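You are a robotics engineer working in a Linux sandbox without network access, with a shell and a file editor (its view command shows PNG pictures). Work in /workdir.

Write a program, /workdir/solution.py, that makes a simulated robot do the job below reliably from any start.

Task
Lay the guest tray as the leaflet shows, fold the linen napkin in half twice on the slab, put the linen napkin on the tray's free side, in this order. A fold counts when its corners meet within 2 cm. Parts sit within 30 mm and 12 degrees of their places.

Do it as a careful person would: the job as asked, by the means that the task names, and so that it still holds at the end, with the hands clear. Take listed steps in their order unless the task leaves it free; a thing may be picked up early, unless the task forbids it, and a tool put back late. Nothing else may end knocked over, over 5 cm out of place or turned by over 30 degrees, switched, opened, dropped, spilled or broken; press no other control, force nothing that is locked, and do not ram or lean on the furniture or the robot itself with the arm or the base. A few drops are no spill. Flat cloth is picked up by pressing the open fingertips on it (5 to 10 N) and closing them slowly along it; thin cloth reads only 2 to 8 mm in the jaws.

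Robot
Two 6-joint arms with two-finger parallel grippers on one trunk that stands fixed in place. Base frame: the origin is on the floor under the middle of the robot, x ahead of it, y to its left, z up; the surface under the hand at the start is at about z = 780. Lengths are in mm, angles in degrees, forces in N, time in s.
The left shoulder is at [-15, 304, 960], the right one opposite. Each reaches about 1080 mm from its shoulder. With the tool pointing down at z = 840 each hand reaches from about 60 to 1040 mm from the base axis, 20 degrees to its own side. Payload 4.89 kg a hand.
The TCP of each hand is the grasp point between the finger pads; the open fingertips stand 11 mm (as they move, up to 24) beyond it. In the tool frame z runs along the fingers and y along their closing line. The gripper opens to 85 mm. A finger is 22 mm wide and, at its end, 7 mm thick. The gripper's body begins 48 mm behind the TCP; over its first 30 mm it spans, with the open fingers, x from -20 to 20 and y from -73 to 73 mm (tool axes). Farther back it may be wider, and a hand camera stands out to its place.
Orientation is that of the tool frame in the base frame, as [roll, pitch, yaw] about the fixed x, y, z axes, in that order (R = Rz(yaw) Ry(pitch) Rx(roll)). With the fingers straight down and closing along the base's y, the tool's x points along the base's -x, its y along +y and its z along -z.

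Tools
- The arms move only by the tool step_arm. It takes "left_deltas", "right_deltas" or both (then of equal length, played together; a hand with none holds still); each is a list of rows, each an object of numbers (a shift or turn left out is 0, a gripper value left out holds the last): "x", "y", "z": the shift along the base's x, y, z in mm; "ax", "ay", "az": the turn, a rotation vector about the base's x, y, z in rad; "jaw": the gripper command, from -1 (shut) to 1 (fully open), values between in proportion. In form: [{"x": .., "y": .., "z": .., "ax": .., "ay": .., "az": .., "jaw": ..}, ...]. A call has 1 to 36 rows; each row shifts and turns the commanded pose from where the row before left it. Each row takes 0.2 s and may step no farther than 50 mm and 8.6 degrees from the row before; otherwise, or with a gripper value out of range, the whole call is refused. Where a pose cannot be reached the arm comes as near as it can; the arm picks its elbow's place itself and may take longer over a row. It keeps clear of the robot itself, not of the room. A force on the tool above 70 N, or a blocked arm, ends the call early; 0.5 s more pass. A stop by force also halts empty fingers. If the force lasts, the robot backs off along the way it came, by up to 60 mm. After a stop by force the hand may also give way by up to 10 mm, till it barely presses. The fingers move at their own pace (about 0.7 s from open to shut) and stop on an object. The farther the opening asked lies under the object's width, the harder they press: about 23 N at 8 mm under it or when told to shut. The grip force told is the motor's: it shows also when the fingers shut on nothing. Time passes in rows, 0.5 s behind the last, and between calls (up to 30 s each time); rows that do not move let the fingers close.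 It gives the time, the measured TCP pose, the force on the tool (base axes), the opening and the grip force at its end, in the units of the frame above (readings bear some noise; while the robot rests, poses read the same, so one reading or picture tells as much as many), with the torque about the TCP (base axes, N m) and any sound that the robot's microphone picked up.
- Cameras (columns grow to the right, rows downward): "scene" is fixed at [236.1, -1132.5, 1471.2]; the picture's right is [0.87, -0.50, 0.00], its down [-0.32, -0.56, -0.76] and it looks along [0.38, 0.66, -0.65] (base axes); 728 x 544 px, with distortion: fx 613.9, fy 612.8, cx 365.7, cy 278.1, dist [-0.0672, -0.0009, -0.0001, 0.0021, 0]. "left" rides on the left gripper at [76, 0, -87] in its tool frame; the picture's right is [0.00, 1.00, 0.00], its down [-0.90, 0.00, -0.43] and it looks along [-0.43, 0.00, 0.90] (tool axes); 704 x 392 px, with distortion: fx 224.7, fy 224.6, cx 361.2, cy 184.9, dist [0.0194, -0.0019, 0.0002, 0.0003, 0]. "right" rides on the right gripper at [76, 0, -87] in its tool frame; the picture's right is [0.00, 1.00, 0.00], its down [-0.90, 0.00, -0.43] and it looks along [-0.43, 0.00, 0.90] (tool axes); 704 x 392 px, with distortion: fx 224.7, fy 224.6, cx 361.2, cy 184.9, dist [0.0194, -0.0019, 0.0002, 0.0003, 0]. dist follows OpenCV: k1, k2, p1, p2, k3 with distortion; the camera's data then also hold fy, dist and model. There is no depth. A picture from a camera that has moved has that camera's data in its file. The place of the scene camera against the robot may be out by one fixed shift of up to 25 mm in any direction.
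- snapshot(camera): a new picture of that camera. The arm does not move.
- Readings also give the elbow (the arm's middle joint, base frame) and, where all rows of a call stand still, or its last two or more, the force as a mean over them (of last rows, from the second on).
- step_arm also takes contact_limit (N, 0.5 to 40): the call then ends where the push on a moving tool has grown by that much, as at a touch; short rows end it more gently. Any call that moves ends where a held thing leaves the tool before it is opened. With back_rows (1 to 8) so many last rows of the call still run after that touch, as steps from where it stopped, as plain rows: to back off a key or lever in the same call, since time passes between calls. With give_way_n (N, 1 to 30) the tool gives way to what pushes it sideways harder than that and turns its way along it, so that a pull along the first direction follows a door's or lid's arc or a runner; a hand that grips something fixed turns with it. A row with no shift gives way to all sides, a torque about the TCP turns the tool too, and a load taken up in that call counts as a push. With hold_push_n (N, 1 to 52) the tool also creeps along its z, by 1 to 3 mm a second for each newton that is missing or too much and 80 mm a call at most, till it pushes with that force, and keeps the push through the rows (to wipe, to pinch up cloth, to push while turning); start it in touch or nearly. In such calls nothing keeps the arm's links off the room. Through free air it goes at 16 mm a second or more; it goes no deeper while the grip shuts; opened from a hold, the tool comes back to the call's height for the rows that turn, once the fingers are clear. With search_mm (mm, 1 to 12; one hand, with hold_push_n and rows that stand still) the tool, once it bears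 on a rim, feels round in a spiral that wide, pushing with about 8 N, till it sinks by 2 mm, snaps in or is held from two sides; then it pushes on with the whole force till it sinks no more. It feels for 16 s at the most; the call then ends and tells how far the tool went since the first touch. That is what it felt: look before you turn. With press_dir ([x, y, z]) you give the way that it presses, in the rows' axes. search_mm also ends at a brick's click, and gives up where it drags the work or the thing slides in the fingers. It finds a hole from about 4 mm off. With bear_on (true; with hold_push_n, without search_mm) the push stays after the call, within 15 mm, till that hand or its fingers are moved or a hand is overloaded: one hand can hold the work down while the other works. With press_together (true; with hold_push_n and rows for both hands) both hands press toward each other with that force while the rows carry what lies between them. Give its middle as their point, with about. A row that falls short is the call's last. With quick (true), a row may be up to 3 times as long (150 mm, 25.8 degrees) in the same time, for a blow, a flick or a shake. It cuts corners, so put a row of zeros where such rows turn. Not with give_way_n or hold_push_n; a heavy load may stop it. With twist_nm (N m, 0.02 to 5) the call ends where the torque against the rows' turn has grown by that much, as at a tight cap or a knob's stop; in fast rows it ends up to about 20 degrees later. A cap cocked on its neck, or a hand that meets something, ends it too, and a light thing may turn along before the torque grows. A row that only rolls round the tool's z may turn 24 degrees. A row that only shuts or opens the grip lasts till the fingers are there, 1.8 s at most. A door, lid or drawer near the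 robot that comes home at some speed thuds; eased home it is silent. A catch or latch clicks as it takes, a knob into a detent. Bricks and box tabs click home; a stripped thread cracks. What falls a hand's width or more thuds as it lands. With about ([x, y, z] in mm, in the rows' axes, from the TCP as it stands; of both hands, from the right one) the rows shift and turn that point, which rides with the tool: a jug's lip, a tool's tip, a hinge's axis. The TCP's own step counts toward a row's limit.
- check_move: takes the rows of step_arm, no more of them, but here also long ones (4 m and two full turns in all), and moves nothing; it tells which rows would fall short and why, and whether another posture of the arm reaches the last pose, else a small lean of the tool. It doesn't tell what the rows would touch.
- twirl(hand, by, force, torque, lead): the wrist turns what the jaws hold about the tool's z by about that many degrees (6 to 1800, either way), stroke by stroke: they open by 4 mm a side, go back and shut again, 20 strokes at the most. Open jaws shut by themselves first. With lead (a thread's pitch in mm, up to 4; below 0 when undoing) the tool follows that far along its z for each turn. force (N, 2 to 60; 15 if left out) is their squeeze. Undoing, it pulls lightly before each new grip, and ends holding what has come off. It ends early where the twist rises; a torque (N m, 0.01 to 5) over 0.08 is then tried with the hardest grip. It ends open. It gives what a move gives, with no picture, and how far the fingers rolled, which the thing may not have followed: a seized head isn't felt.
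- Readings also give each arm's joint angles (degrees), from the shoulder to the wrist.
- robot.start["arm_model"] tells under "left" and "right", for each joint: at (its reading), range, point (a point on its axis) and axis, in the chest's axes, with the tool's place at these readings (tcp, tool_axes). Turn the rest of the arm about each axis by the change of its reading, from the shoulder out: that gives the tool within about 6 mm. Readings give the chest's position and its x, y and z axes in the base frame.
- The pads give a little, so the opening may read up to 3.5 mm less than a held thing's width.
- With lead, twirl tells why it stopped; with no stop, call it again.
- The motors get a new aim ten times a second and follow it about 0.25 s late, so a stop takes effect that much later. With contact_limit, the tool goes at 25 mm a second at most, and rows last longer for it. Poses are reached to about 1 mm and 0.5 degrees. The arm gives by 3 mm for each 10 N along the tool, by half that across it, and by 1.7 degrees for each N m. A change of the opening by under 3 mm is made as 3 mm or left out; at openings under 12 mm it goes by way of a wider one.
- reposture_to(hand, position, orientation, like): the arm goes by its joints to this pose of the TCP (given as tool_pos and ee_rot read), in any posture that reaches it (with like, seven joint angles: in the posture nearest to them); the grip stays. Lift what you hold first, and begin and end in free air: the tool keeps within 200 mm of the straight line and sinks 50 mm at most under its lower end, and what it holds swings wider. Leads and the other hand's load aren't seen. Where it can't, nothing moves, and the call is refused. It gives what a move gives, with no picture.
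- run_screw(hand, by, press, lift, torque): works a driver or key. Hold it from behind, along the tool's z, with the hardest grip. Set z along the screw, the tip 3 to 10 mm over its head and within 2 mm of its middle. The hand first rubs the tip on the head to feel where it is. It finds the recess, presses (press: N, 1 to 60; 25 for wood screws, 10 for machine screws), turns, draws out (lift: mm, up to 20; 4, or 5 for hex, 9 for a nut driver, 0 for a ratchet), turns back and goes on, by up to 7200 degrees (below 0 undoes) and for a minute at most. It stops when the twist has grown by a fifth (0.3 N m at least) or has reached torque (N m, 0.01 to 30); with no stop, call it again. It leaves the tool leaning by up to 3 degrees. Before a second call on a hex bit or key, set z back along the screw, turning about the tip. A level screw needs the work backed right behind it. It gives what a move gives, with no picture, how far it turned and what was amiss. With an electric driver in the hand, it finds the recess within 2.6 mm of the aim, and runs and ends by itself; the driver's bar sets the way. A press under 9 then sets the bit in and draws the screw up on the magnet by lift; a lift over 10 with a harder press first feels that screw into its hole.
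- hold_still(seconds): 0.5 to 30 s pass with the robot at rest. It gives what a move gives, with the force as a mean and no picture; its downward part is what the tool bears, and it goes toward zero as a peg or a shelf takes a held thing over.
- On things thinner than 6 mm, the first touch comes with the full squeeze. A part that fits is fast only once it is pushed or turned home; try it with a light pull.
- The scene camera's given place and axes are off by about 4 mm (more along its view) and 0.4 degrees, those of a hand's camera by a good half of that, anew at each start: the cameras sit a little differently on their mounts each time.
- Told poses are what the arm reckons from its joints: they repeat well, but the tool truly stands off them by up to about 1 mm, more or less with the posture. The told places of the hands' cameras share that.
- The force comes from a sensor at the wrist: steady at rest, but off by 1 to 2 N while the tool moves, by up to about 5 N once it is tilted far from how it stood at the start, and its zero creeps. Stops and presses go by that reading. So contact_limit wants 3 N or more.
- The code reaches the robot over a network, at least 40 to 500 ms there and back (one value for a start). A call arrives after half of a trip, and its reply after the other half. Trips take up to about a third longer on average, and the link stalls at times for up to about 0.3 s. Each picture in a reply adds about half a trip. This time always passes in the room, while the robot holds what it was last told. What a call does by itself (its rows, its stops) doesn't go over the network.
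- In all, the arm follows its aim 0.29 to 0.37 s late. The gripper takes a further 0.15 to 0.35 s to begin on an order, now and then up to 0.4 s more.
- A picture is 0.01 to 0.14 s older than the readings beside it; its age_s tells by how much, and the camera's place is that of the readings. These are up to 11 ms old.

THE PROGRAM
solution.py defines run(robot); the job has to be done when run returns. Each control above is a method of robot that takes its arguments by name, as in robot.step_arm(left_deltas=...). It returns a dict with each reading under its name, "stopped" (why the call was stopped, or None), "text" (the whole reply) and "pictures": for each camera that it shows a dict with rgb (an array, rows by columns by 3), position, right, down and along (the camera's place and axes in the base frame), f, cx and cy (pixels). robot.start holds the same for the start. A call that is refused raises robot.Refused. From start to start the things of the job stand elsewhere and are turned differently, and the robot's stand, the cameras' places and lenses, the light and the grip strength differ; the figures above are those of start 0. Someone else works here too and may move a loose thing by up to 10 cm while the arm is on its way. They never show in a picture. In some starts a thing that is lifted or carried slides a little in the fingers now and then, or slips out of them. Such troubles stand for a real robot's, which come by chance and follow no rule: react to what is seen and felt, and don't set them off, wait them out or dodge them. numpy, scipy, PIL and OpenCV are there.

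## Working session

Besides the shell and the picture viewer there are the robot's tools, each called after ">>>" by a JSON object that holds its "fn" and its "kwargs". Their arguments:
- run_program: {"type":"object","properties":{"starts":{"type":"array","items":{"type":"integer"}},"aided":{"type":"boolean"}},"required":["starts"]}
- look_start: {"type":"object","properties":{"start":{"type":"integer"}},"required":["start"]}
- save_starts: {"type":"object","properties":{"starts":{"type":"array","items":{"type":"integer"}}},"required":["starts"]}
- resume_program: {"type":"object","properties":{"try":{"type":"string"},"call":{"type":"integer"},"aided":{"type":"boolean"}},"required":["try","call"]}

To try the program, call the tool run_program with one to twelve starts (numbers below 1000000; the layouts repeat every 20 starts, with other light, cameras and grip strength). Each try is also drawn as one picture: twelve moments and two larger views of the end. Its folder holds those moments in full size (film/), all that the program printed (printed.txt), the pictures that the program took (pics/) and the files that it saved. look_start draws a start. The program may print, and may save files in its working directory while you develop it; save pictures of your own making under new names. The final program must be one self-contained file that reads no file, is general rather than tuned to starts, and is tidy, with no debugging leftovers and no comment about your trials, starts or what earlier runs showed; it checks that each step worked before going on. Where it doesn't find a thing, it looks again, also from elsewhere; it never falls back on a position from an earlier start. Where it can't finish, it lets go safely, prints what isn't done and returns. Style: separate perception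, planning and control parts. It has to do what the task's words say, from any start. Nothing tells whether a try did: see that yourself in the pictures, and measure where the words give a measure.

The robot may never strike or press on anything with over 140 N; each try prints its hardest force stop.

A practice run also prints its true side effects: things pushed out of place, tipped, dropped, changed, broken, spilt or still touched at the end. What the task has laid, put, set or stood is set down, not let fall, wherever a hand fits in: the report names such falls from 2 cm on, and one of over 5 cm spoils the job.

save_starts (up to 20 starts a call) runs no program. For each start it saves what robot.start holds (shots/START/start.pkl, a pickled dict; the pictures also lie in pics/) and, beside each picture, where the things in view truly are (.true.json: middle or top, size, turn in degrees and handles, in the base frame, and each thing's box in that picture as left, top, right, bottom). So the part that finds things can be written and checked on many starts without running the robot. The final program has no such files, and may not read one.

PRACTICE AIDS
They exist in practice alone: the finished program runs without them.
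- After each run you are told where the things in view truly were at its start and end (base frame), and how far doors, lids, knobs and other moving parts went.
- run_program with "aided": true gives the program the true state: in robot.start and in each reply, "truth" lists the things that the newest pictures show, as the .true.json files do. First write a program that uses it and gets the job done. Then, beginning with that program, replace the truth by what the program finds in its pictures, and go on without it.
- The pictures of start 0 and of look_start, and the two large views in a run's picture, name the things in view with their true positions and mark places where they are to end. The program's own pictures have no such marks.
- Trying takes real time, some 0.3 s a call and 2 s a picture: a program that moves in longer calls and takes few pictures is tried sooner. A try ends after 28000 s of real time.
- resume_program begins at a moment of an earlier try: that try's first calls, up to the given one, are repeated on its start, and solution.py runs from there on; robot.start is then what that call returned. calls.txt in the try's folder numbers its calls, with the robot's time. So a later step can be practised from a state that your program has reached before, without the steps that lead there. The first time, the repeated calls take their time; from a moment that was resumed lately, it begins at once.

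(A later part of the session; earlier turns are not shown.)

```bash
cd /workdir && cat src/e_cloth_plan.py src/h_napkin.py
```

```text
# ---------------------------------------------------------------- planning: the napkin

NAPKIN = 275.0
ROOM = 0
INSET, INWARD, FLIP, DRAG1 = 30, 14, 1, 150
HUMP, DEPTH, ASIDE, LANDING, SHORT, PITCH = (82, 58), 30, 10, 45, 28, 58


def bench_of(tray):
    """The middle of the slab's stretch left of the tray, which both hands reach."""
    return np.array([max(tray.xy[0] + 35, 545), tray.xy[1] + 460])


def corners_of(box, half):
    return np.array([box.point(*(half * signs)) for signs in ((1, 1), (-1, 1), (-1, -1), (1, -1))])


@dataclass
class Drape:
    """Pinch cloth, lift it, turn it and lay it down, so that it trails behind the hands.

    grips holds each hand's (x, y, yaw). The cloth lies toward `tail` from them and hangs down by
    `hang`. It is laid by moving toward `heading`, dragged by `drag`, until the hands are at `end`.
    """
    grips: dict
    tail: float
    end: np.ndarray
    heading: float
    hang: float
    drag: float
    opening: float = 40
    height: float = 40
    pitch: float = 10
    floor: float = SLAB
    splay: float = 0
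    rest: float = 7
    force: float = 8
    slack: float = 0
    unpinch: bool = False

    @property
    def middle(self):
        return np.mean([grip[:2] for grip in self.grips.values()], 0)

    @property
    def span(self):
        return sum(length(grip[:2] - self.middle) for grip in self.grips.values())

    def poses(self, xy, z, turned, stretch=0.0, laid=0.0, opening=0.0):
        turn = turned * wrap(self.heading + 180 - self.tail)
        frame, poses = Thing("napkin", xy, turn), {}
        for hand, (x, y, yaw) in self.grips.items():
            offset = (x, y) - self.middle
            point = frame.point(*(offset + stretch / 2 * offset / max(length(offset), 1)))
            lean = self.splay * (xy - point) / max(length(offset), 1) - self.pitch * laid * towards(self.heading)
            ridge = towards(yaw + turn)
            free = np.outer(ridge, ridge) if opening else np.eye(2)
            poses[hand] = within_reach(hand, lambda more: tip_pose(point, z, yaw + turn, free @ (lean + more), opening), point)
        return poses

    def hover(self, z):
        return self.poses(self.middle, z, 0, opening=self.opening)

    def slackening(self):
        """The hands' shifts that leave enough cloth between them for their inner fingers to gather."""
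        return {hand: self.slack * (self.middle - grip[:2]) / max(self.span, 1) for hand, grip in self.grips.items()}

    def lifting(self, stretch=0.0):
        top = self.floor + self.hang + self.height
        start = self.end - (self.hang + self.drag + 20) * towards(self.heading)
        return [self.poses(self.middle, SLAB + 60, 0, stretch)] + [
            self.poses(self.middle + (start - self.middle) * share, top, share, stretch) for share in (0, 0.33, 0.67, 1)]

    def laying(self, stretch=0.0):
        heights = self.hang * np.array([1, 0.92, 0.62, 0.25, 0])
        backs = heights + self.drag * np.array([1, 0.7, 0.25, 0.1, 0]) - [0, 0, 12, 12, 0]
        return [self.poses(self.end - back * towards(self.heading), self.floor + z, 1, stretch, laid)
                for back, z, laid in zip(backs, heights + [12, 0, 0, 0, self.rest], (0, 0.1, 0.5, 0.9, 1))]

    def merit(self, things):
        """The least room on the way, up to what is ample, less a little for turning and leaning."""
        first = self.hover(SLAB + 5)
        slackened = {hand: shifted(first[hand], at_height(shift, 0.0)) for hand, shift in self.slackening().items()}
        room = min(room_at(first, things, self.opening), room_at(slackened, things, self.opening), 20)
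        for poses in self.lifting(-self.slack) + self.laying() if room > 0 else ():
            room = min(room, room_at(poses, things, 0))
        awkward = sum(abs(p[3]) / 60 + length(p[4:]) / 2 for p in first.values())
        askew = abs(wrap(self.heading, 180)) / 10 * (len(first) - 1)
        return room, room - awkward - askew - abs(wrap(self.heading + 180 - self.tail)) / 30


def best_drape(drapes, things):
    """The best of the drapes, with each hand either way round; None if there is no room for any."""
    options = []
    for drape in drapes:
        for flips in product((0, 180), repeat=len(drape.grips)):
            grips = {hand: (x, y, unwound(hand, pose((x, y), SLAB, yaw + flip))[3])
                     for (hand, (x, y, yaw)), flip in zip(drape.grips.items(), flips)}
            room, merit = replace(drape, grips=grips).merit(things)
            if room > 0:
                options.append((merit, replace(drape, grips=grips)))
    return max(options, key=lambda option: option[0])[1] if options else None


def tip_grip(tip):
    """Where a tip of the cloth is pinched, and the yaw that closes the jaws along it."""
    return (*(tip.xy + INSET * towards(tip.inward)), tip.inward + 90)


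def plan_hang(tips, bench, things):
    """Lift the cloth by the first tip that a hand can take, and draw it out on the bench."""
    for tip in tips:
        drape = best_drape([Drape({hand: tip_grip(tip)}, tip.inward, bench + end, heading, 345, 25, height=100, pitch=0, rest=24)
                            for hand in HANDS for end, heading in (((-100, 85), 125), ((-100, -105), -125))], things)
        if drape:
            return drape
    raise Failure("the napkin is out of reach")


def two_handed(first, second, tails, centre, hang, drag, headings=(0, 180, -25, 25, 155, 205), **manner):
    """Drapes with the two grips, that leave the middle of what hangs near the centre."""
    return [Drape(dict(zip(hands, (first, second))), tail, centre + (hang / 2 - 15) * towards(heading) + (drag / 4, 0),
                  heading, hang, drag, **manner)
            for hands in (HANDS, HANDS[::-1]) for tail in tails for heading in headings
            if abs(wrap(heading + 180 - tail)) < 100]


def plan_spread(seen, anchor, bench, things, over=False):
    """Lift the cloth by the anchor tip and one that may be the next corner, or else lies on its hem."""
    def span(tip):
        return length(tip.xy - anchor.xy)

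    tips = [tip for tip in seen.tips(160) if 130 < span(tip) < NAPKIN + 15]
    hems = [tip for tip in tips if span(tip) > NAPKIN - 50 and tip.angle < 140 and seen.bulge(anchor, tip) < 22]
    corners = [tip for tip in tips if tip.angle < 108]
    shoulders = [tip for tip in tips if seen.bulge(anchor, tip) < 14]
    for tip in (sorted(hems, key=lambda tip: tip.angle + seen.bulge(anchor, tip))
                + sorted(corners, key=lambda tip: tip.angle) + sorted(shoulders, key=span)[::-1]):
        across = bearing(tip.xy - anchor.xy) + 90
        body = (seen.centre - anchor.xy) @ towards(across)
        tails = [across + turn + 180 * over for turn, sign in ((0, 1), (180, -1)) if sign * body > -20]
        square = replace(tip, inward=across + 180 * (abs(wrap(tip.inward - across)) > 90))
        for second, splay in ((tip, 0), (tip, 14), (square, 14)):
            drape = best_drape(two_handed(tip_grip(anchor), tip_grip(second), tails, bench, 238, 45,
                                          pitch=0, rest=24, splay=splay, slack=np.clip(span(tip) - 200, 0, 30)), things)
            if drape:
                return drape
    return None


def plan_first_fold(box, half, smooth_side, bench, things):
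    """Lift the middle line by its ends and lay both halves down together, the smoother one below."""
    drapes = []
    for axis, sign in product((0, 1), (1, -1)):
        line, below = box.turn + 90 * axis, box.turn + 90 * axis + 90 * sign
        smooth = np.cos(np.radians(below - smooth_side))
        middle = box.xy + smooth * (half[1 - axis] - NAPKIN / 2 + 2) * towards(below)
        grips = [(*(middle + end * (half[axis] - 18) * towards(line)), line) for end in (1, -1)]
        drapes += two_handed(*grips, [below + 180], bench, 116, DRAG1, (0, 180, 25, 205))
    return (best_drape([d for d in drapes if abs(wrap(d.tail - smooth_side)) > 120], things)
            or best_drape(drapes, things))


@dataclass
class Scoop:
    """Take a hem by its faces: one hand pushes up a hump in it, and the other slides a finger under that.

    The edge lies on the hem and points into the cloth; the flip turns the hand the other way round.
    """
    hand: str
    edge: Thing
    flip: float
    opening: float = 30

    @property
    def yaw(self):
        return unwound(self.hand, pose(self.edge.xy, SLAB, self.edge.turn + 90 + self.flip))[3]

    def holding(self, depth, z, pitch, opening=0.0):
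        return tip_pose(self.edge.point(depth, 0), SLAB + z, self.yaw, pitch * towards(self.edge.turn), opening)

    def taking(self):
        return [self.holding(depth, z, PITCH, self.opening) for depth, z in ((-16, 70), (-10, 23), (DEPTH, 22))]

    def humping(self, z):
        point = self.edge.point(16 + max(z - 10, 0) / 2, 0)
        return unwound(other(self.hand), tip_pose(point, SLAB + z, self.edge.turn + 180, -26 * towards(self.edge.turn), HUMP[0]))

    def turning_over(self, far):
        """The arc that lays the held hem on the far one."""
        radius = far / 2 - SHORT
        return [self.holding(far / 2 + radius * along, radius * up, pitch) for along, up, pitch in (
            (-0.8, 0.5, 50), (-0.45, 0.8, 30), (0, 0.94, 5), (0.45, 0.82, -0.45 * LANDING),
            (0.78, 0.55, -0.85 * LANDING), (0.94, 0.32, -LANDING), (1, 0.15, -LANDING))]

    def room(self, way, things):
        """The least room while the hem is taken, and on the holding hand's further way."""
        rooms = [room_at({self.hand: p, other(self.hand): self.humping(z)}, things, self.opening, True)
                 for p, z in zip(self.taking(), (70, 8, 8))]
        return min(rooms + [room_at({self.hand: p}, things, 0) for p in way])


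def scoops_at(edge):
    return [Scoop(hand, edge, flip) for hand in HANDS for flip in (0, 180)]


def roomiest(plans):
    """Of (room, ...) options the rest of the one with the most room; None if none has any."""
    room, *plan = max(plans, key=lambda plan: plan[0])
    return plan if room > ROOM else None


def plan_second_fold(box, half, crease, things):
    """Take the strip's left end, nearer to the open side than to the crease, and lay it on the right one."""
    inward = box.turn + 180 * (towards(box.turn)[1] > 0)
    aside = -ASIDE * np.sign(towards(inward + 90) @ towards(crease))
    edge = Thing("napkin", Thing("napkin", box.xy, inward).point(-half[0], aside), inward)
    ways = [(scoop, scoop.turning_over(2 * half[0])) for scoop in scoops_at(edge)]
    return roomiest([(scoop.room(way, things), scoop, way) for scoop, way in ways])


def plan_stroke(corner, inward, inset, things):
    """Where a hand puts its fingertips down to open them along a corner's diagonal."""
    grip = (*(corner + inset * towards(inward)), inward + 90)
    return best_drape([Drape({hand: grip}, inward, corner + 80 * towards(inward), inward + 180, 20, 0, opening=70)
                       for hand in HANDS], things)


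def plan_serving(box, half, outward, crease, tray, things):
    """Take the hems across from the spine, and lay the napkin on the free side with its spine to the left."""
    axis = int(abs(wrap(outward - box.turn, 180)) > 45)
    inward = outward + 180 + wrap(box.turn - outward, 90)
    aside = -ASIDE * np.sign(towards(inward + 90) @ towards(crease))
    edge = Thing("napkin", Thing("napkin", box.xy, inward).point(-half[axis], aside), inward)
    end = tray.point(*np.add(FREE_SIDE, (half[axis] - SHORT, -aside)))
    plans = []
    for scoop in scoops_at(edge):
        drape = Drape({scoop.hand: (*edge.point(DEPTH, 0), scoop.yaw)}, inward, end, tray.turn, 2 * half[axis] - DEPTH, 30,
                      height=45, pitch=15, floor=TRAY_FLOOR, rest=9)
        way = [scoop.holding(DEPTH + 15, 70, 30)] + [poses[scoop.hand] for poses in drape.lifting()[1:] + drape.laying()]
        plans.append((scoop.room(way, things), scoop, way))
    return roomiest(plans)

# ---------------------------------------------------------------- the job: the napkin

class Napkin:
    """Spreads, folds and serves the napkin, and looks at it after every move."""

    def __init__(self, arms, table):
        self.arms, self.table = arms, table
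        self.bench = bench_of(table.tray)
        self.seen, self.last, self.crease, self.hems = None, None, None, None

    @property
    def things(self):
        return self.table.things("napkin")

    def look(self, xy, distance=400, **manner):
        for _ in range(3):
            foot = TRAY_FLOOR if self.table.on_tray(xy) else SLAB
            view = self.table.look_at(xy, distance, **({"ahead": 0.17} | manner))
            seen = napkin_silhouette(view, xy, 300, foot, self.table.is_slab if foot == SLAB else self.table.on_tray)
            if seen and seen.whole:
                break
            if not seen:
                self.table.overviews.clear()
                self.table.search("napkin", xy)
            xy, distance = seen.centre if seen else self.table.known["napkin"].xy, 470
        if not seen:
            raise Failure("the napkin is not to be seen")
        self.seen, self.table.known["napkin"] = seen, Thing("napkin", seen.centre)
        return seen

    def measure(self):
        """The napkin's rectangle from two opposite sides, which cancels the camera's offset."""
        (first, half), (second, other_half) = (self.look(self.seen.centre, 380, hand="left", yaw=yaw).rectangle()
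                                               for yaw in (90, -90))
        turn = first.turn + wrap(second.turn - first.turn, 90) / 2
        return replace(first, xy=(first.xy + second.xy) / 2, turn=turn), (half + other_half) / 2

    def perform(self, drape, stretch=False):
        """Carry out a drape and look at the outcome; False if the cloth was not held throughout."""
        arms, hands = self.arms, list(drape.grips)

        def follow(way, **options):
            return arms.move({hand: [poses[hand] for poses in way] for hand in hands}, **options)

        arms.travel(drape.hover(SLAB + 70), self.things, drape.opening)
        follow([drape.hover(SLAB + 5)], step=20)
        held = arms.pinch(drape.slackening(), drape.opening, drape.force)
        more = -drape.slack
        if held:
            held = follow(drape.lifting(more)[:1], step=20) and arms.holding(hands)
            if held:
                held = follow(drape.lifting(more)[1:], step=30) and arms.holding(hands)
            else:
                follow([drape.poses(drape.middle, SLAB + 8, 0)], step=20)
        if held and stretch:
            follow(drape.lifting(345 - drape.span)[-1:], step=1.6, contact_limit=3.5)
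            tips = [drawn_back(arms.pose(hand), -finger_reach(0))[:2] for hand in hands]
            more = length(tips[0] - tips[1]) - drape.span - 8
            follow(drape.lifting(more)[-1:])
        aloft = any(arms.holding([hand]) and arms.pose(hand)[2] > SLAB + 60 for hand in hands)
        if aloft:
            follow(drape.laying(more), step=22)
            held = held and arms.holding(hands)
        self.release(drape, aloft and held)
        self.last = drape if aloft else self.last
        self.look(drape.end - drape.hang / 2 * towards(drape.heading) if aloft else self.seen.centre)
        return held

    def release(self, drape, laid):
        """Let go; a held tip is set down moving inward and stroked out, so that it is not tucked under."""
        arms, hands = self.arms, list(drape.grips)
        if laid and drape.rest > 10:
            paths, shifts = {}, {}
            for hand in hands:
                p = arms.pose(hand)
                tip, closing = drawn_back(p, -finger_reach(0))[:2], towards(p[3] + 90)
                outward = towards(bearing(tip - drape.end + drape.hang / 2 * towards(drape.heading)))
                out = closing * np.clip(1.5 * (closing @ outward), -1, 1)
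                lean = towards(p[3]) * (towards(p[3]) @ p[4:])
                paths[hand] = [tip_pose(tip - INWARD * back * out, SLAB + z, p[3], lean) for back, z in ((0, 18), (1, 5))]
                shifts[hand] = (25 + INWARD) * out
            arms.move(paths, step=6)
            arms.smooth(shifts, 0, 50)
        elif laid and drape.unpinch:
            arms.smooth({hand: np.zeros(2) for hand in hands}, 0, 85)
        else:
            arms.grip(hands, 30)
        arms.withdraw(hands, 35)

    def stroke(self, corner, inward, inset, opening):
        drape = plan_stroke(corner, inward, inset, self.things)
        if drape:
            (hand, above), = drape.poses(drape.middle, SLAB + 70, 0, opening=opening + 1).items()
            self.arms.travel({hand: above}, self.things, opening)
            self.arms.move({hand: [at_level(above, above[2] - 62)]}, step=20)
            self.arms.smooth({hand: 10 * towards(inward + 180)}, opening, 70, 6)
            self.arms.withdraw([hand], 30)

    def blunt_corners(self, limit):
        corners = corners_of(*self.seen.rectangle())
        return corners[self.seen.gaps(corners) > limit]

    def iron(self):
        """Stroke curled corners out; True if all of them then show."""
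        for inset, opening, limit in ((52, 0, 7), (40, 26, 9), (35, 0, 9)):
            corners, middle = self.blunt_corners(limit), self.seen.centre
            for corner in corners:
                self.stroke(corner, bearing(middle - corner), inset, opening)
            if len(corners):
                self.look(middle)
        return self.is_flat() and not len(self.blunt_corners(12))

    def is_flat(self):
        if self.seen.area < 0.84 * NAPKIN ** 2:
            return False
        box, half = self.seen.rectangle()
        return half[1] > NAPKIN / 2 - 12 and self.seen.gaps(corners_of(box, half)).max() < 24

    def tips_toward(self, direction):
        return sorted(self.seen.tips(), key=lambda tip: tip.angle / 3 - tip.xy @ towards(direction))

    def spread(self):
        """Hang the napkin by tips until it lies open: what trails behind a drape is a true corner."""
        spreads = 0
        for _ in range(7):
            on_bench = self.last and length(self.seen.centre - self.bench) < 200
            flat = on_bench and self.is_flat()
            if flat and self.iron():
                return
            tips = self.tips_toward(self.last.heading + 180 if on_bench else 90)
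            drape = plan_spread(self.seen, tips[0], self.bench, self.things, flat and FLIP) if on_bench and spreads < 4 else None
            spreads = spreads + 1 if drape else 0
            self.perform(drape or plan_hang(tips, self.bench, self.things), stretch=bool(drape))
        if not self.is_flat():
            raise Failure("the napkin does not lie open")

    def fold_once(self):
        drape = plan_first_fold(*self.measure(), self.last.heading + 180, self.bench, self.things)
        return drape and self.perform(drape)

    def carry_by_hem(self, scoop, way):
        """Take a hem by its faces, carry it along the way and let go; False if it was not held throughout."""
        arms, hand, helper = self.arms, scoop.hand, other(scoop.hand)
        ready, *under = scoop.taking()
        arms.travel({hand: ready, helper: scoop.humping(70)}, self.things, HUMP[0])
        arms.grip([hand], scoop.opening)
        arms.move({helper: [scoop.humping(12)]}, step=20)
        arms.gather(helper, *HUMP)
        arms.move({hand: under}, step=12)
        arms.grip([hand], 0)
        arms.move({helper: [raised(arms.pose(helper), 4)]}, opening=HUMP[1] + 8)
        arms.withdraw([helper], 90)
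        arms.retire(helper, self.things)
        held = arms.holding([hand]) and arms.move({hand: way}, step=16) and arms.holding([hand])
        arms.grip([hand], 24)
        arms.withdraw([hand], 40)
        return held

    def fold_again(self):
        self.crease = self.last.heading
        plan = plan_second_fold(*self.measure(), self.crease, self.things)
        if not plan:
            return False
        held = self.carry_by_hem(*plan)
        self.hems = plan[0].edge.turn
        self.look(plan[0].edge.point(200, 0))
        return held

    def serve(self):
        plan = plan_serving(*self.seen.rectangle(), self.hems, self.crease, self.table.tray, self.things)
        if not plan:
            return False
        held = self.carry_by_hem(*plan)
        self.look(self.table.tray.point(*FREE_SIDE))
        return held


def run(robot):
    arms = Arms(robot)
    table = Table(arms)
    try:
        table.survey()
        for name in LEAFLET:
            lay_part(arms, table, name)
        napkin = Napkin(arms, table)
        napkin.look(table.known["napkin"].xy, 360)
        napkin.spread()
        if not (napkin.fold_once() and napkin.fold_again() and napkin.serve()):
            raise Failure("the napkin is not on the tray")
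    except (Failure, robot.Refused) as trouble:
        print(f"Not finished: {trouble}")
    arms.travel({}, table.things())
```

```bash
cd /workdir && cat src/c_cloth_view.py src/d_planning.py
```

```text
def top_view(view, middle, half, z, cell=2.0):
    """The view's channels on a level square (rows along x, columns along y), and its points."""
    ticks = np.arange(-half, half + 1, cell)
    xy = middle + grid(ticks, ticks).reshape(len(ticks), len(ticks), 2)
    return view.colours(at_height(xy, z)), xy


@dataclass
class Tip:
    """A pointed place on the napkin's border, with its angle and the direction that halves it."""
    xy: np.ndarray
    angle: float
    inward: float
    index: int


@dataclass
class Silhouette:
    """The napkin from above: its anticlockwise border, its area and its centre."""
    border: np.ndarray
    area: float
    centre: np.ndarray
    whole: bool

    def tips(self, bluntest=140, arm=24):
        before, after = (bearing((np.roll(self.border, shift, 0) - self.border).T) for shift in (arm, -arm))
        angles = (before - after) % 360
        sharpest = np.min([np.roll(angles, shift) for shift in range(-arm, arm + 1)], 0)
        return [Tip(self.border[i], angles[i], after[i] + angles[i] / 2, i)
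                for i in np.flatnonzero((angles == sharpest) & (angles < bluntest))]

    def bulge(self, first, second):
        """How far the border between two tips strays from their chord, the straighter way round."""
        strays = abs((self.border - first.xy) @ towards(bearing(second.xy - first.xy) + 90))
        low, high = sorted((first.index, second.index))
        return min(strays[low:high + 1].max(), np.r_[strays[high:], strays[:low + 1]].max())

    def rectangle(self):
        """The rectangle along the middles of its sides, as a thing with its two half lengths."""
        _, _, turn = cv2.minAreaRect(self.border.astype(np.float32))
        box = Thing("napkin", self.centre, turn)
        for _ in range(3):
            local = box.local(self.border)
            half = abs(local).max(0)
            ends, slopes = np.zeros((2, 2, 2))
            for axis, (k, sign) in product((0, 1), enumerate((-1, 1))):
                side = local[(sign * local[:, axis] > 0) & (abs(local[:, 1 - axis]) < 0.7 * half[1 - axis])]
                slopes[axis, k], ends[axis, k] = np.polyfit(side[:, 1 - axis], side[:, axis], 1)
            lean = np.average(slopes.mean(1) * [-1, 1], weights=half[::-1] ** 2)
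            box = replace(box, xy=box.point(*ends.mean(1)), turn=box.turn + np.degrees(np.arctan(lean)))
        half = np.diff(ends)[:, 0] / 2
        return (box, half) if half[0] > half[1] else (replace(box, turn=box.turn + 90), half[::-1])

    def gaps(self, points):
        """How far each point lies outside of the border."""
        border = self.border.astype(np.float32)
        return np.array([-cv2.pointPolygonTest(border, tuple(map(float, xy)), True) for xy in points])


def grown(mask, size):
    return cv2.dilate(mask.astype(np.uint8), np.ones((size, size))) > 0


def napkin_silhouette(view, middle, half, foot=SLAB, allowed=None):
    """The largest pale green patch round the middle that lies on the red slab or on the tray."""
    colours, xy = top_view(view, middle, half, foot + 2, 1.5)
    seen = colours[..., SEEN] > 0.99
    allowed = seen if allowed is None else seen & allowed(xy)
    red, blue = cv2.GaussianBlur(colours[..., RED], (0, 0), 1.2), colours[..., BLUE]
    green = allowed & (red < 0.04) & (colours[..., BRIGHT] > 4.3) & (red + blue < -0.2) & (blue < -0.08)
    _, labels, stats, _ = cv2.connectedComponentsWithStats(cv2.erode(green.astype(np.uint8), np.ones((5, 5))))
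    cores = [labels == i for i in np.argsort(-stats[:, cv2.CC_STAT_AREA]) if i and stats[i, cv2.CC_STAT_AREA] > 600]
    cores = [core for core in cores
             if foot > SLAB or (red[grown(core, 41) & ~grown(core, 21)] > 0.2).mean() > 0.5]
    if not cores:
        return None
    core = cores[0]
    level = np.median(colours[core, BRIGHT])
    ground = np.median(colours[allowed & grown(core, 61) & ~core, BRIGHT])
    lit = ramp(colours[..., BRIGHT], min(ground, level - 0.8), level)
    cloth = allowed & (red < np.median(red[core]) - 0.02 + 0.25 * lit) & (lit > (0.0 if foot == SLAB else 0.55)) & (blue < -0.06)
    cloth = cv2.morphologyEx(cloth.astype(np.uint8), cv2.MORPH_OPEN, cv2.getStructuringElement(cv2.MORPH_CROSS, (3, 3)))
    cloth = cv2.morphologyEx(cloth, cv2.MORPH_CLOSE, np.ones((5, 5)))
    _, labels = cv2.connectedComponents(cloth)
    patch = (labels == np.bincount(labels[core]).argmax()).astype(np.uint8)
    contour = max(cv2.findContours(patch, cv2.RETR_EXTERNAL, cv2.CHAIN_APPROX_NONE)[0], key=len)[:, 0]
    border = xy[contour[:, 1], contour[:, 0]]
    if cv2.contourArea(border.astype(np.float32), oriented=True) < 0:
        border = border[::-1]
    moments = cv2.moments(border.astype(np.float32))
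    visible = cv2.erode(seen.astype(np.uint8), np.ones((7, 7)), borderValue=0)
    return Silhouette(border, moments["m00"], np.array([moments["m10"], moments["m01"]]) / moments["m00"],
                      bool(visible[contour[:, 1], contour[:, 0]].all()))


# ---------------------------------------------------------------- planning: arms and room

SIDES = {"left": 1, "right": -1}
CAMERA = np.array([76.0, 0.0, -87.0])
TRAVEL_LEVEL = SLAB + 120
GRIPPER_BALLS = np.array([
    (0, 0, 8, 17), (0, 22, -22, 22), (0, -22, -22, 22), (0, 45, -50, 22), (0, -45, -50, 22),
    (0, 48, -80, 24), (0, -48, -80, 24), (0, 0, -75, 30), (0, 0, -115, 40), (50, 0, -100, 22),
    (80, 0, -97, 28), (-38, 0, -100, 24), (0, 0, -160, 44), (0, 0, -200, 44), (0, 0, -245, 50)], float)
# Upright cylinders round a thing: offset along its turn, radius, height.
POSTS = {"cup": [(0, 46, 63), (60, 13, 56)], "creamer": [(0, 28, 66), (20, 12, 66)], "saucer": [(0, 76, 20)],
         "tea cake": [(-4, 24, 22), (4, 24, 22)], "rice cake": [(-4, 24, 22), (4, 24, 22)], "napkin": [(0, 120, 50)]}


def other(hand):
    return HANDS[hand == "left"]


def shoulder(hand):
    return np.array([60.0, 420.0 * SIDES[hand], 960.0])


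def wrist_and_heading(hand, p):
    wrist = drawn_back(p, 242)[:3]
    out = (wrist - shoulder(hand))[:2]
    return wrist, bearing(out) + SIDES[hand] * np.degrees(np.arcsin(134 / max(length(out), 134)))


def unwound(hand, p):
    """The same pose, its yaw counted within the range of the last joint."""
    heading = wrist_and_heading(hand, p)[1]
    return np.r_[p[:3], heading + wrap(p[3] - heading), p[4:]]


def arm_shape(hand, p):
    """Balls (x, y, z, radius) that cover the arm, and the slack to the limits of its reach."""
    axes, base = tool_axes(p), shoulder(hand)
    wrist, heading = wrist_and_heading(hand, p)
    ahead, across = at_height(towards([heading, heading + 90]), 0.0)
    offset = np.cross(axes[:, 2], across)
    knee = wrist - 100 * offset / length(offset)
    far, high = (knee - base) @ ahead, knee[2] - base[2]
    span = np.hypot(far, high)
    rise = np.arctan2(high, far) + np.arccos(np.clip((425 ** 2 + span ** 2 - 392 ** 2) / (850 * span), -1, 1))
    elbow, out = base + 425 * (np.cos(rise) * ahead + np.sin(rise) * UP), SIDES[hand] * across
    links = [(base - 138 * out, elbow - 138 * out, 58, 10), (elbow - 7 * out, knee + 127 * out, 48, 10),
             (knee + 127 * out, knee, 46, 4), (knee, wrist, 46, 4)]
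    balls = [np.linspace(np.r_[start, radius], np.r_[end, radius], count) for start, end, radius, count in links]
    balls.append(np.c_[p[:3] + GRIPPER_BALLS[:, :3] @ axes.T, GRIPPER_BALLS[:, 3]])
    return np.vstack(balls), min(805 - span, span - 172, 3 * (167 - abs(heading - p[3])))


def slack(hand, p):
    return arm_shape(hand, p)[1]


def gripper_points(p, opening):
    tip, half = finger_reach(opening), opening / 2
    quarter = [(11, half, tip), (11, half + 7, tip), (11, half + 13, tip - 20), (15, half + 22, tip - 32),
               (19, half + 30, tip - 42), (19, 71, -70), (19, 71, -92), (19, 0, -48)]
    points = [(sx * x, sy * y, z) for x, y, z in quarter for sx in (-1, 1) for sy in (-1, 1)]
    return p[:3] + np.array(points + list(product((-55, 60, 100), (-21, 21), (-80, -118)))) @ tool_axes(p).T


def clearance(points, things):
    """How far each point keeps from the things."""
    room = np.full(points.shape[:-1], 300.0)
    for thing in things:
        u, v = np.moveaxis(thing.local(points[..., :2]), -1, 0)
        z = points[..., 2] - thing.foot
        if thing.kind == "leaflet":
            solids = [(abs(u) - 212, z - 267, 0.47 * z - 0.88 * v, v - 300)]
        elif thing.kind == "tray":
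            solids = [(abs(u) - 216, abs(v) - 152, z - 23, np.minimum(170 - abs(u), 132 - abs(v)))]
        elif thing.kind == "surroundings":
            solids = [(565 - u, z - 320), (u + 745, z - 110), (560 - v, z - 110)]
        else:
            solids = [(np.hypot(u - offset, v) - radius, z - top) for offset, radius, top in POSTS[thing.kind]]
        room = np.min([room] + [np.max(solid, 0) for solid in solids], 0)
    return room


def room_at(poses, things, opening, interlaced=False):
    """The least of the hands' clearance, the arms' slack and the gap between the arms.

    The gap between interlaced grippers is left to the caller.
    """
    rooms, shapes = [], []
    for hand, p in poses.items():
        balls, spare = arm_shape(hand, p)
        links = np.vstack([balls[:-len(GRIPPER_BALLS)], balls[-3:]])
        rooms += [spare, clearance(gripper_points(p, opening), things).min(),
                  (np.minimum(clearance(links[:, :3], things), links[:, 2] - SLAB) - links[:, 3]).min()]
        shapes.append(links if interlaced else balls)
    if len(shapes) == 2:
        a, b = shapes
        rooms.append((length(a[:, None, :3] - b[:, :3]) - a[:, 3:] - b[:, 3]).min())
    return min(rooms)


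def in_steps(paths, step, turn):
    """Paths of equally many poses, cut into rows that are short enough for all hands."""
    paths = np.array(paths)
    legs = np.diff(paths, axis=1)
    counts = np.maximum(length(legs[..., :3]) / step, length(legs[..., 3:]) / turn).max(0)
    rows = [np.linspace(paths[:, i], paths[:, i + 1], max(2, 1 + int(np.ceil(count))))[1:]
            for i, count in enumerate(counts) if count > 1e-6 or i == len(counts) - 1]
    return np.concatenate([paths[None, :, 0]] + rows).swapaxes(0, 1)


def room_along(paths, things, opening):
    """The least room on the way, after its first pose."""
    rows = in_steps(list(paths.values()), 60, 25).swapaxes(0, 1)[1:]
    return min(room_at(dict(zip(paths, row)), things, opening) for row in rows)


def transit(starts, goals, things, opening):
    """Ways for both empty hands: up, across and down, with a bend where the straight way is barred."""
    best, best_room = None, -np.inf
    for back, up, aside in ((0, 0, 0), (80, 0, 0), (-80, 60, 0), (0, 60, 120), (160, 60, 0), (80, 160, 0)):
        paths = {}
        for hand in HANDS:
            if hand not in goals:
                paths[hand] = [starts[hand]] * 5
                continue
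            first, last = (at_level(p, max(p[2], TRAVEL_LEVEL)) for p in (starts[hand], goals[hand]))
            middle = shifted((first + last) / 2, (-back, aside * SIDES[hand], up))
            paths[hand] = [starts[hand], first, middle, last, goals[hand]]
        room = room_along({hand: path[1:4] for hand, path in paths.items()}, things, opening)
        if room > best_room:
            best, best_room = {hand: paths[hand][1:] for hand in goals}, room
        if room > 4:
            break
    return best, best_room


def within_reach(hand, pose_for, xy):
    """The first of ever more leaning poses that the arm reaches."""
    out = towards(bearing(xy - shoulder(hand)[:2]))
    poses = [pose_for(lean * out) for lean in (0, 8, -8, 16, -16, 24, 32, 40, 48)]
    return max(poses, key=lambda p: min(slack(hand, p), 12))


def viewpoint(hand, xy, distance, ahead=0.13, yaw=0.0):
    """A pose from which the hand's camera shows a point on the slab clear of the fingers."""
    def pose_for(lean):
        p = pose(xy, SLAB, yaw, lean)
        return shifted(p, -tool_axes(p) @ (CAMERA + distance * np.array([-ahead, 0, 1])))
    return within_reach(hand, pose_for, xy)


def resting_pose(hand):
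    return pose((420, 540 * SIDES[hand]), SLAB + 330)


# ---------------------------------------------------------------- planning: the parts

TRAY_FLOOR = SLAB + 3
# The leaflet's steps: the part, its place on the tray (to the right, to the back) and its turn.
LEAFLET = {"cup 1": ((-97, 85), 180), "cup 2": ((31, 85), 180), "creamer": ((126, 89), -90),
           "saucer": ((88, -53), 0), "tea cake": ((88, -53), 0), "rice cake": ((88, -53), 0)}
STANDS_ON = {"tea cake": "saucer", "rice cake": "tea cake"}
FREE_SIDE = (-85, -48)
# How far a part that stands on another has its foot above that one's.
BEARS = {"saucer": 6, "tea cake": 22}


@dataclass
class Grip:
    """How a part is held: poses in its own frame with their costs, and the jaws' openings."""
    holds: list
    wide: float
    loose: float
    thickness: tuple
    radius: float
    slide: float = 0.0


def saucer_hold(side, flip):
    rim = pose(75 * towards(side), 19, side + flip, -50 * towards(side))
    return shifted(drawn_back(rim, 11), -5 * at_height(np.cos(np.radians(50)) * towards(side), -np.sin(np.radians(50))))


CAKE_GRIP = Grip([(pose((0, 0), 28, yaw), 0 if yaw % 180 else 12) for yaw in (90, -90, 0, 180)], 58, 52, (28, 46), 38)
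GRIPS = {
    "cup": Grip([(pose(42 * towards(side), 65, side + flip, roll * towards(side + 90) - 7 * towards(side)),
                  abs(roll) / 4 + 5 * (abs(side) < 90))
                 for side in (180, 150, -150, 120, -120, 90, -90, 60, -60) for flip in (90, -90) for roll in (0, 22, -22)],
                28, 20, (3, 13), 72),
    "creamer": Grip([(pose((0, 0), 48, yaw + flip), abs(yaw) / 20) for yaw in range(-50, 51, 10) for flip in (0, 180)],
                    72, 64, (44, 60), 40),
    "saucer": Grip([(saucer_hold(side, flip), 0) for side in range(0, 360, 30) for flip in (90, -90)],
                   22, 22, (2.5, 13), 76, slide=22),
    "tea cake": CAKE_GRIP,
    "rice cake": CAKE_GRIP,
}


def held_pose(hand, thing, hold):
    lean = thing.point(*hold[4:]) - thing.xy
    return unwound(hand, pose(thing.point(*hold[:2]), thing.foot + hold[2], thing.turn + hold[3], lean))


def route(start, goal, level, radius, things):
    """The corners of a short way for a round thing whose foot passes at that level, and its room."""
    tall = [t for t in things if t.kind in POSTS and clearance(at_height(t.xy, level - 6), [t]) < 0]
    nodes = np.vstack([start, goal] + [t.xy + (POSTS[t.kind][0][1] + radius + margin) * towards(np.arange(0, 360, 45))
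                                       for t in tall for margin in (25, 65)])
    marks = np.linspace(*np.broadcast_arrays(nodes[:, None], nodes), 24)
    room = clearance(at_height(marks, level), tall + [t for t in things if t.kind in ("leaflet", "surroundings")]) - radius
    cost = (length(nodes[:, None] - nodes) + 20) * (1 + (np.clip(22 - room, 0, None) / 5) ** 2).mean(0)
    after, way = shortest_path(cost, indices=1, return_predecessors=True)[1], [0]
    while way[-1] != 1:
        way.append(after[way[-1]])
    return nodes[way], room[:, way[:-1], way[1:]].min() - min(room[0, 0, 0], room[0, 1, 1], 0)


def ways_to_hold(thing, goal, things):
    """Hands and holds that have room both at the thing and at its goal, best first."""
    grip, options = GRIPS[thing.kind], []
    turns = thing.turn + np.array([0, 30, -30, 60, -60]) if thing.kind == "saucer" else [goal.turn]
    for hand, (hold, cost) in product(HANDS, grip.holds):
        first = held_pose(hand, thing, hold)
        first_room = min(room_at({hand: first}, things, grip.wide), slack(hand, raised(first, 60)))
        for turn in turns if first_room > 0 else ():
            last = held_pose(hand, replace(goal, turn=turn), hold)
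            rooms = np.minimum([first_room, room_at({hand: last}, things, grip.loose)], 16)
            twist = abs(last[3] - first[3]) + abs(first[3]) + abs(last[3])
            if rooms.min() > 0:
                options.append((rooms.min() + rooms.mean() - cost - twist / 40, hand, hold, first, last))
    return [option[1:] for option in sorted(options, key=lambda option: -option[0])]


def plan_carry(thing, goal, things):
    """The hand, and its poses from the grasp, by a low way round the others, to the release."""
    grip = GRIPS[thing.kind]
    things = [t for t in things if t.kind not in BEARS or min(length(t.xy - thing.xy), length(t.xy - goal.xy)) > 45]
    options = ways_to_hold(thing, goal, things)
    for level in (max(SLAB + 40, goal.foot + 17, thing.foot + 17), SLAB + 85):
        corners, room = route(thing.xy, goal.xy, level, grip.radius, things)
        marks = np.r_[0, np.cumsum(length(np.diff(corners, axis=0)) + 1)]
        for hand, hold, first, last in options[:8] if room >= 0 else ():
            turn = last[3] - first[3]
            shares = np.linspace(0, 1, 2 + int(max(marks[-1] / 28, abs(turn) / 6.5)))
            xy = np.stack([np.interp(shares * marks[-1], marks, axis) for axis in corners.T], -1)
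            way = [held_pose(hand, Thing(thing.kind, p, thing.turn + share * turn, level), hold)
                   for p, share in zip(xy, shares)]
            if room_along({hand: [first] + way}, things, grip.loose) > 0:
                return hand, [first] + way + [last]
    raise Failure(f"no room to take the {thing.kind} to its place")
```

```bash
cd /workdir && cat src/g_tray.py; cat runs/056_start62/log.txt | cut -c1-220
```

```text
# ---------------------------------------------------------------- the job: laying the tray

CONVINCING = {"tray": 0.5, "leaflet": 0.4, "cup": 0.55, "creamer": 0.42, "saucer": 0.55, "tea cake": 0.4, "rice cake": 0.4}
SYMMETRY = {"cup": 360, "creamer": 360, "saucer": 1, "tea cake": 180, "rice cake": 180}
# Where the camera looks for things, from the middle of the tray.
SEARCH_SPOTS = ([(40, 280), (230, -180), (-40, -360)], [(0, 0), (260, 220), (-110, 400), (380, -330)])


class Table:
    """What stands where on the slab, kept up to date by looking."""

    def __init__(self, arms):
        self.arms, self.known, self.overviews = arms, {}, {}

    @property
    def tray(self):
        return self.known["tray"]

    def things(self, but=None):
        return [thing for name, thing in self.known.items() if name != but]

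    def look_at(self, xy, distance, hand=None, **manner):
        hand = hand or ("left" if xy[1] > -30 else "right")
        self.arms.travel({hand: viewpoint(hand, np.asarray(xy, float), distance, **manner)}, self.things())
        return self.arms.look(hand)

    def find_tray(self):
        spots = [self.tray.xy] if "tray" in self.known else []
        for spot in spots + [np.array(p) for p in ((500, -310), (500, 0), (500, -620), (750, -310), (500, 310))]:
            for rough in find([self.look_at(spot, 540, ahead=0.22)], "tray", spot, (160, 220))[:1]:
                self.known["tray"] = rough
                if rough.score > 0.25 and self.confirm_tray():
                    return
        raise Failure("the tray is not to be seen")

    def confirm_tray(self):
        tray = refine([self.look_at(self.tray.xy, 420, ahead=0.2)], self.tray)
        if tray.score > 0.35 and length(tray.xy - self.tray.xy) < 25:
            self.known["tray"], self.known["surroundings"] = tray, replace(tray, kind="surroundings")
        return self.tray is tray

    def find_leaflet(self):
        for aside in (20, 180, -140):
            self.arms.travel({"right": pose(self.tray.xy + (90, aside), SLAB + 340, 0, (45, 0))}, self.things())
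            found = find([self.arms.look("right")], "leaflet", self.tray.xy + (320, aside + 30), (110, 160))
            if found and found[0].score > CONVINCING["leaflet"]:
                self.known["leaflet"] = found[0]
                return

    def on_tray(self, xy, margin=0.0):
        return (abs(self.tray.local(xy)) < np.array([216, 152]) + margin).all(-1)

    def is_slab(self, xy):
        """Whether points lie on the stretch of slab round the tray, where the job's things can be."""
        bounds = [thing for thing in self.things() if thing.kind in ("leaflet", "surroundings")]
        return (clearance(at_height(xy, SLAB + 10), bounds) > 8) & (xy[..., 0] > self.tray.xy[0] - 260)

    def foot_at(self, xy, name):
        """The height of what a part at this point stands on."""
        feet = [thing.foot + BEARS[thing.kind] for thing in self.things(name)
                if "cake" in name and thing.kind in BEARS and length(thing.xy - xy) < 35]
        return max(feet + [TRAY_FLOOR if self.on_tray(xy) else SLAB])

    def is_taken(self, thing, name):
        """Whether another known thing stands where this one was seen."""
        others = [t for t in self.things(name) if t.kind in POSTS and not ("cake" in name and t.kind in BEARS)]
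        return clearance(at_height(thing.xy, SLAB + 10), others) < 5

    def candidates(self, view, name, middle, extent, foot):
        kind = name.rstrip(" 12")
        feet = (SLAB, TRAY_FLOOR) if kind == "saucer" else (foot,)
        found = [thing for foot in feet for thing in find([view], kind, middle, extent, foot, self.is_slab)]
        found = [refine([view], replace(thing, foot=self.foot_at(thing.xy, name))) for thing in found
                 if kind != "saucer" or self.on_tray(thing.xy) == (thing.foot > SLAB)]
        return sorted((thing for thing in found if not self.is_taken(thing, name)), key=lambda thing: -thing.score)

    def examine(self, name, guess):
        """Look closely for a part where it is thought to be; True if it is there or near."""
        for _ in range(2):
            view = self.look_at(guess.xy, 230 + guess.foot - SLAB)
            found = self.candidates(view, name, guess.xy, 125, guess.foot)
            if not found or found[0].score < 0.7 * CONVINCING[guess.kind]:
                return False
            off, guess = length(found[0].xy - guess.xy), found[0]
            if off < 35:
                break
        if guess.score < CONVINCING[guess.kind]:
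            return False
        if guess.kind == "cup":
            guess.turn = handle_turn(view, guess)[0]
        self.known[name] = guess
        return True

    def overview(self, spot):
        key = tuple(np.round(spot))
        if key not in self.overviews:
            self.overviews[key] = self.look_at(spot, 430, ahead=0.2)
        return self.overviews[key]

    def search(self, name, *spots):
        """Look over the slab from more and more places until the thing is found."""
        self.known.pop(name, None)
        for group in [spots] + [self.tray.xy + offsets for offsets in SEARCH_SPOTS]:
            if name == "napkin":
                found = [napkin_silhouette(self.overview(spot), spot, 300, allowed=self.is_slab) for spot in group]
                if any(found):
                    self.known[name] = Thing(name, max(filter(None, found), key=lambda seen: seen.area).centre)
                    return
                continue
            found = [thing for spot in group for thing in self.candidates(self.overview(spot), name, spot, (200, 260), SLAB)]
            for thing in sorted(found, key=lambda thing: -thing.score)[:3]:
                if thing.score > 0.7 * CONVINCING[thing.kind] and self.examine(name, thing):
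                    return
        raise Failure(f"the {name} is not to be seen")

    def locate(self, name, *spots):
        self.overviews.clear()
        if not any(self.examine(name, replace(self.known[name], xy=spot, foot=self.foot_at(spot, name))) for spot in spots):
            self.search(name, *spots)

    def calibrate(self, hand, thing):
        """See a thing from two opposite sides: half the difference is the camera's offset on its mount."""
        first, second = (refine([self.look_at(thing.xy, 240, hand, yaw=yaw * SIDES[hand])], thing) for yaw in (90, -90))
        if min(first.score, second.score) > 0.5:
            self.arms.camera_offsets[hand] += at_height(second.xy - first.xy, 0.0) / 2 @ tool_axes(self.arms.pose(hand))
        return replace(thing, xy=(first.xy + second.xy) / 2)

    def survey(self):
        self.find_tray()
        self.find_leaflet()
        self.search("napkin")
        self.search("saucer")
        for hand in HANDS:
            self.known["saucer"] = self.calibrate(hand, self.known["saucer"])
        for name in ("cup 1", "cup 2", "creamer", "tea cake", "rice cake"):
            self.search(name)
        cups = sorted((self.known["cup 1"], self.known["cup 2"]), key=lambda cup: self.tray.local(cup.xy)[0])
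        self.known["cup 1"], self.known["cup 2"] = cups


def goal_of(table, name):
    """Where the leaflet wants a part; the cakes go on the middle of what bears them."""
    place, turn = LEAFLET[name]
    xy = table.known[STANDS_ON[name]].xy if name in STANDS_ON else table.tray.point(*place)
    return Thing(table.known[name].kind, xy, table.tray.turn + turn, table.foot_at(xy, name))


def is_laid(table, name, distance, angle):
    thing, goal = table.known[name], goal_of(table, name)
    return length(thing.xy - goal.xy) < distance and abs(wrap(thing.turn - goal.turn, SYMMETRY[thing.kind])) < angle


def carry_part(arms, table, name):
    """One try at taking a part to its place. Returns the points near which it should now be."""
    thing, goal, things = table.known[name], goal_of(table, name), table.things(name)
    grip = GRIPS[thing.kind]
    hand, (grasp, *way, release) = plan_carry(thing, goal, things)
    arms.travel({hand: raised(drawn_back(grasp, grip.slide), 58)}, table.things(), grip.wide)
    seen = refine([arms.look(hand)], thing)
    if seen.score < 0.25 or length(seen.xy - thing.xy) > 10:
        return [thing.xy]
    grasp, way[0] = (shifted(p, at_height(seen.xy - thing.xy, 0.0)) for p in (grasp, way[0]))

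    def is_held():
        return grip.thickness[0] < arms.opening(hand) < grip.thickness[1]

    def let_go(opening):
        arms.grip([hand], opening)
        arms.withdraw([hand], grip.slide)

    if arms.move({hand: [drawn_back(grasp, grip.slide), grasp]}, step=5, contact_limit=6):
        arms.grip([hand], 0)
    if not is_held() or abs(arms.opening(hand) - grip.wide) < 4:
        let_go(grip.wide)
        return [thing.xy]
    arms.move({hand: way}, step=32)
    if not is_held():
        lost = arms.pose(hand)[:2] + thing.xy - grasp[:2]
        let_go(grip.wide)
        return [lost, thing.xy]
    if arms.move({hand: [way[-1], raised(release, 12)]}, step=5, contact_limit=5):
        arms.move({hand: [raised(release, -8)]}, step=2, contact_limit=4)
    let_go(grip.loose)
    return [goal.xy]


def lay_part(arms, table, name):
    for attempt in range(7):
        if is_laid(table, name, *((12, 6) if attempt < 3 else (22, 10))):
            return
        if not table.confirm_tray():
            table.find_tray()
        table.locate(name, *carry_part(arms, table, name))
    if not is_laid(table, name, 28, 12):
        raise Failure(f"the {name} is not in its place")


[0] variant 0 {'BITES': '40_28)_(56_14', 'FIN': '30', 'LIFT': '4', 'EDGE2': '13', 'PITCH2': '35', 'NEATEN': '1', 'Z3': '38'} 056_start62
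[221]   seen 1 area 0.48 True rect [596.4 113.4] 90.1 [272.2 134.8] gaps [-0.3  0.   1.8  4.4] [[663, -24, 781], [664, -22, 783], [664, 248, 782], [663, 252, 781]]
[224]   seen 2 area 0.49 True rect [597.1 114.1] 90.2 [272.  135.1] gaps [-0.4  0.1  2.1  4.1] [[663, -24, 781], [664, -22, 783], [664, 248, 782], [663, 252, 781]]
[230]   seen 3 area 0.49 True rect [596.5 114.1] 90.2 [271.7 135. ] gaps [-1.1 -0.6  2.8  2.6] [[663, -24, 781], [664, -22, 783], [664, 248, 782], [663, 252, 781]]
[230] DRAPE fold_again {'right': [542.0, 114.0, 0.0], 'left': [651.0, 114.0, 0.0]} tail 90 end [392.5  24.5] head -90 hang 107 room [ 20. -10.]
[241]       push 5 [(40.3, 7.0), (40.7, 7.9)]
[244]       push 5 [(27.5, 7.5), (27.5, 6.9)]
[245]     bite0 [27.5, 27.5] [[659, -24, 781], [660, -21, 783], [665, 243, 782], [664, 246, 781]]
[249]       push 5 [(56.7, 7.4), (56.7, 8.6)]
[254]       push 11 [(14.5, 8.9), (14.1, 9.7)]
[255]     bite1 [14.1, 14.1] [[658, -8, 781], [660, -1, 783], [666, 223, 782], [665, 227, 781]]
[257]     shut [2.3, 2.3] [[655, -7, 781], [660, 3, 782], [663, 222, 782], [661, 228, 781]]
[259]     lifted [2.3, 2.3] [[658, 20, 781], [662, 31, 782], [665, 193, 781], [662, 200, 781]]
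[263]     hang [2.3, 2.3] [[449, 244, 798], [459, 236, 814], [462, 255, 819], [449, 250, 800]]
[267]     laid [2.3, 2.3] [[452, 144, 782], [461, 127, 781], [461, 129, 784], [451, 145, 783]]
[270]     released [22.5, 22.5] [[452, 144, 782], [461, 127, 781], [462, 129, 784], [451, 145, 783]]
[270] WORST 21.0
[272]     off 7.4 True {'left': [7.4, 0.9, -0.5, -0.1, 1.4, -0.1]}
[272] base [[119.5 -59.5]
 [102.5 -68.5]
 [104.5 -69.5]
 [120.5 -58.5]]
[280]       push 4 [(0.0, 0.5)]
[280]     on [0.0, 22.5] [[452, 144, 782], [461, 127, 781], [462, 129, 784], [451, 145, 783]]
[282]       push 7 [(0.0, 3.6)]
[282]     pushed [0.0, 22.5] [[453, 133, 780], [462, 125, 781], [463, 121, 796], [452, 131, 781]]
[284]     neat [0.0, 22.5] [[453, 139, 782], [462, 126, 781], [464, 125, 785], [453, 141, 782]]
[284] WORST 20.0
[287]       push 5 [(0.0, -0.3)]
[287]     pinned [0.0, 22.5] [[453, 139, 782], [462, 126, 781], [464, 125, 785], [453, 141, 782]]
[290]     slid [0.0, 22.5] [[443, 155, 782], [455, 144, 781], [457, 144, 785], [442, 156, 782]]
[291]     again [0.0, 2.3] [[441, 157, 782], [454, 147, 781], [457, 148, 785], [441, 159, 782]]
[300] WORST 20.0
[304]     rim [85.3, 2.3] [[385, -1, 781], [400, -6, 781], [403, -4, 784], [383, 1, 782]]
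[306]     over [85.3, 2.3] [[383, -88, 781], [396, -90, 781], [403, -91, 784], [383, -87, 781]]
[308]     down [85.3, 2.3] [[386, -160, 805], [399, -161, 804], [406, -161, 804], [386, -159, 808]]
[310]     released [85.3, 19.5] [[386, -160, 805], [399, -161, 804], [406, -160, 804], [386, -159, 808]]
[314]   free [[386, -160, 805], [399, -161, 804], [405, -161, 803], [386, -159, 808]]
[314] WORST 20.0
[314] END cpu 3
```

```bash
cd /workdir && cat tmp/t17.py tmp/t16.py; cat dev/shots.py dev/zoom.py dev/sub.py
```

```text
exec(open('dev/pt.py').read()); exec(''.join(open(f'src/{n}').read() for n in ('d_planning.py','e_cloth_plan.py')))
for txy in ((400,-260),(500,-210),(603,-409),(437,-347),(450,-360)):
    tray=Thing('tray',np.array(txy,float),-90); things=[tray,replace(tray,kind='surroundings'),Thing('leaflet',tray.point(-100,278),-90)]+[Thing(n.rstrip(' 12'),tray.point(*uv),-90+t,783+{'tea cake':6,'rice cake':28}.get(n,0)) for n,(uv,t) in LEAFLET.items()]
    r=[]
    for u in (-330,-400):
      for (pa,sa,pb,off) in ((15,15,48,6),(10,20,45,6),(20,25,45,6),(0,15,40,6),(15,25,50,0),(30,32,30,8)):
        A=unwound('left',tip_pose(tray.point(u,-48+49.5),SLAB+12,180,(-sa,pa))); B=unwound('right',tip_pose(tray.point(u,-48-off),SLAB+16,0,(0,pb),22))
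        r.append(round(room_at({'left':A,'right':B},things,22)))
    print(txy,r)
exec(open('dev/pt.py').read()); exec(''.join(open(f'src/{n}').read() for n in ('d_planning.py','e_cloth_plan.py')))
def two(tray,u,v,z,pitch,far,sp,span=111,flips=(0,0)):
    out={}
    for hand,s,splay,fl in ((far,1,sp[0],flips[0]),(other(far),-1,sp[1],flips[1])):
        xy=tray.point(u,v+s*span/2); yaw=tray.turn+90+(180 if s>0 else 0)+fl
        out[hand]=unwound(hand,tip_pose(xy,SLAB+z,yaw,-pitch*towards(tray.turn)-s*splay*towards(tray.turn+90)))
    return out
for txy in ((400,-210),(500,-210),(603,-210),(603,-409),(400,-410),(437,-347)):
    tray=Thing('tray',np.array(txy,float),-90); things=[tray,replace(tray,kind='surroundings'),Thing('leaflet',tray.point(-100,278),-90)]+[Thing(n.rstrip(' 12'),tray.point(*uv),-90+t,783+{'tea cake':6,'rice cake':28}.get(n,0)) for n,(uv,t) in LEAFLET.items()]
    print(txy)
    for far in HANDS:
        for sp in ((13,13),(5,21)):
            print('  far',far,sp,[[round(room_at(two(tray,u,-55,z,p,far,sp),things,24)) for u,z in ((-300,10),(-200,45),(-110,45),(-50,12))] for p in (20,40)])
    print('  one',[[round(room_at({'right':unwound('right',tip_pose(tray.point(u,-50),SLAB+z,fl,-p*towards(tray.turn)))},things,24)) for u,z in ((-300,10),(-200,45),(-110,45),(-45,12))] for p in (20,40) for fl in (0,180)])
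# python dev/shots.py run cols scale first last [hand]
import sys,glob,cv2,numpy as np
fs=[f for f in sorted(glob.glob(f'/workdir/runs/{sys.argv[1]}/s[0-9]*.jpg')) if int(sys.argv[4])<=int(f.split('/')[-1][1:3])<=int(sys.argv[5]) and (len(sys.argv)<7 or sys.argv[6] in f)]
sc=float(sys.argv[3]); ims=[]
for f in fs:
    im=cv2.resize(cv2.imread(f)[60:392,150:570],None,fx=sc,fy=sc,interpolation=cv2.INTER_CUBIC); cv2.putText(im,f.split('/')[-1][:-4],(3,14),0,0.5,(0,255,255)); ims.append(im)
c=int(sys.argv[2])
while len(ims)%c: ims.append(ims[0]*0)
cv2.imwrite('/workdir/tmp/a.png',np.vstack([np.hstack(ims[i:i+c]) for i in range(0,len(ims),c)]))
# python dev/zoom.py run hand cols first last [scale]
import sys,glob,cv2,numpy as np
fs=[f for f in sorted(glob.glob(f'/workdir/runs/{sys.argv[1]}*/s[0-9]*.jpg')) if int(sys.argv[4])<=int(f.split('/')[-1][1:3])<=int(sys.argv[5]) and sys.argv[2] in f.split('/')[-1]]
sc=float(sys.argv[6]) if len(sys.argv)>6 else 1.7; ims=[]
for f in fs:
    im=cv2.resize(cv2.imread(f)[115:325,260:465],None,fx=sc,fy=sc,interpolation=cv2.INTER_CUBIC); cv2.putText(im,f.split('/')[-1][:-4],(3,14),0,0.5,(0,255,255)); ims.append(im)
c=int(sys.argv[3])
while len(ims)%c: ims.append(ims[0]*0)
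cv2.imwrite('/workdir/tmp/a.png',np.vstack([np.hstack(ims[i:i+c]) for i in range(0,len(ims),c)]))
def sub(f,a,b,n=1):
    f='/workdir/'+f; s=open(f).read(); assert a in s,(f,a); open(f,'w').write(s.replace(a,b,n))
def between(f,a,z,b):
    f='/workdir/'+f; s=open(f).read(); i=s.index(a); j=s.index(z,i) if z else len(s); open(f,'w').write(s[:i]+b+s[j:])
B,C,D,E,F,G,H=['src/'+x+'.py' for x in ('b_perception','c_cloth_view','d_planning','e_cloth_plan','f_control','g_tray','h_napkin')]
```

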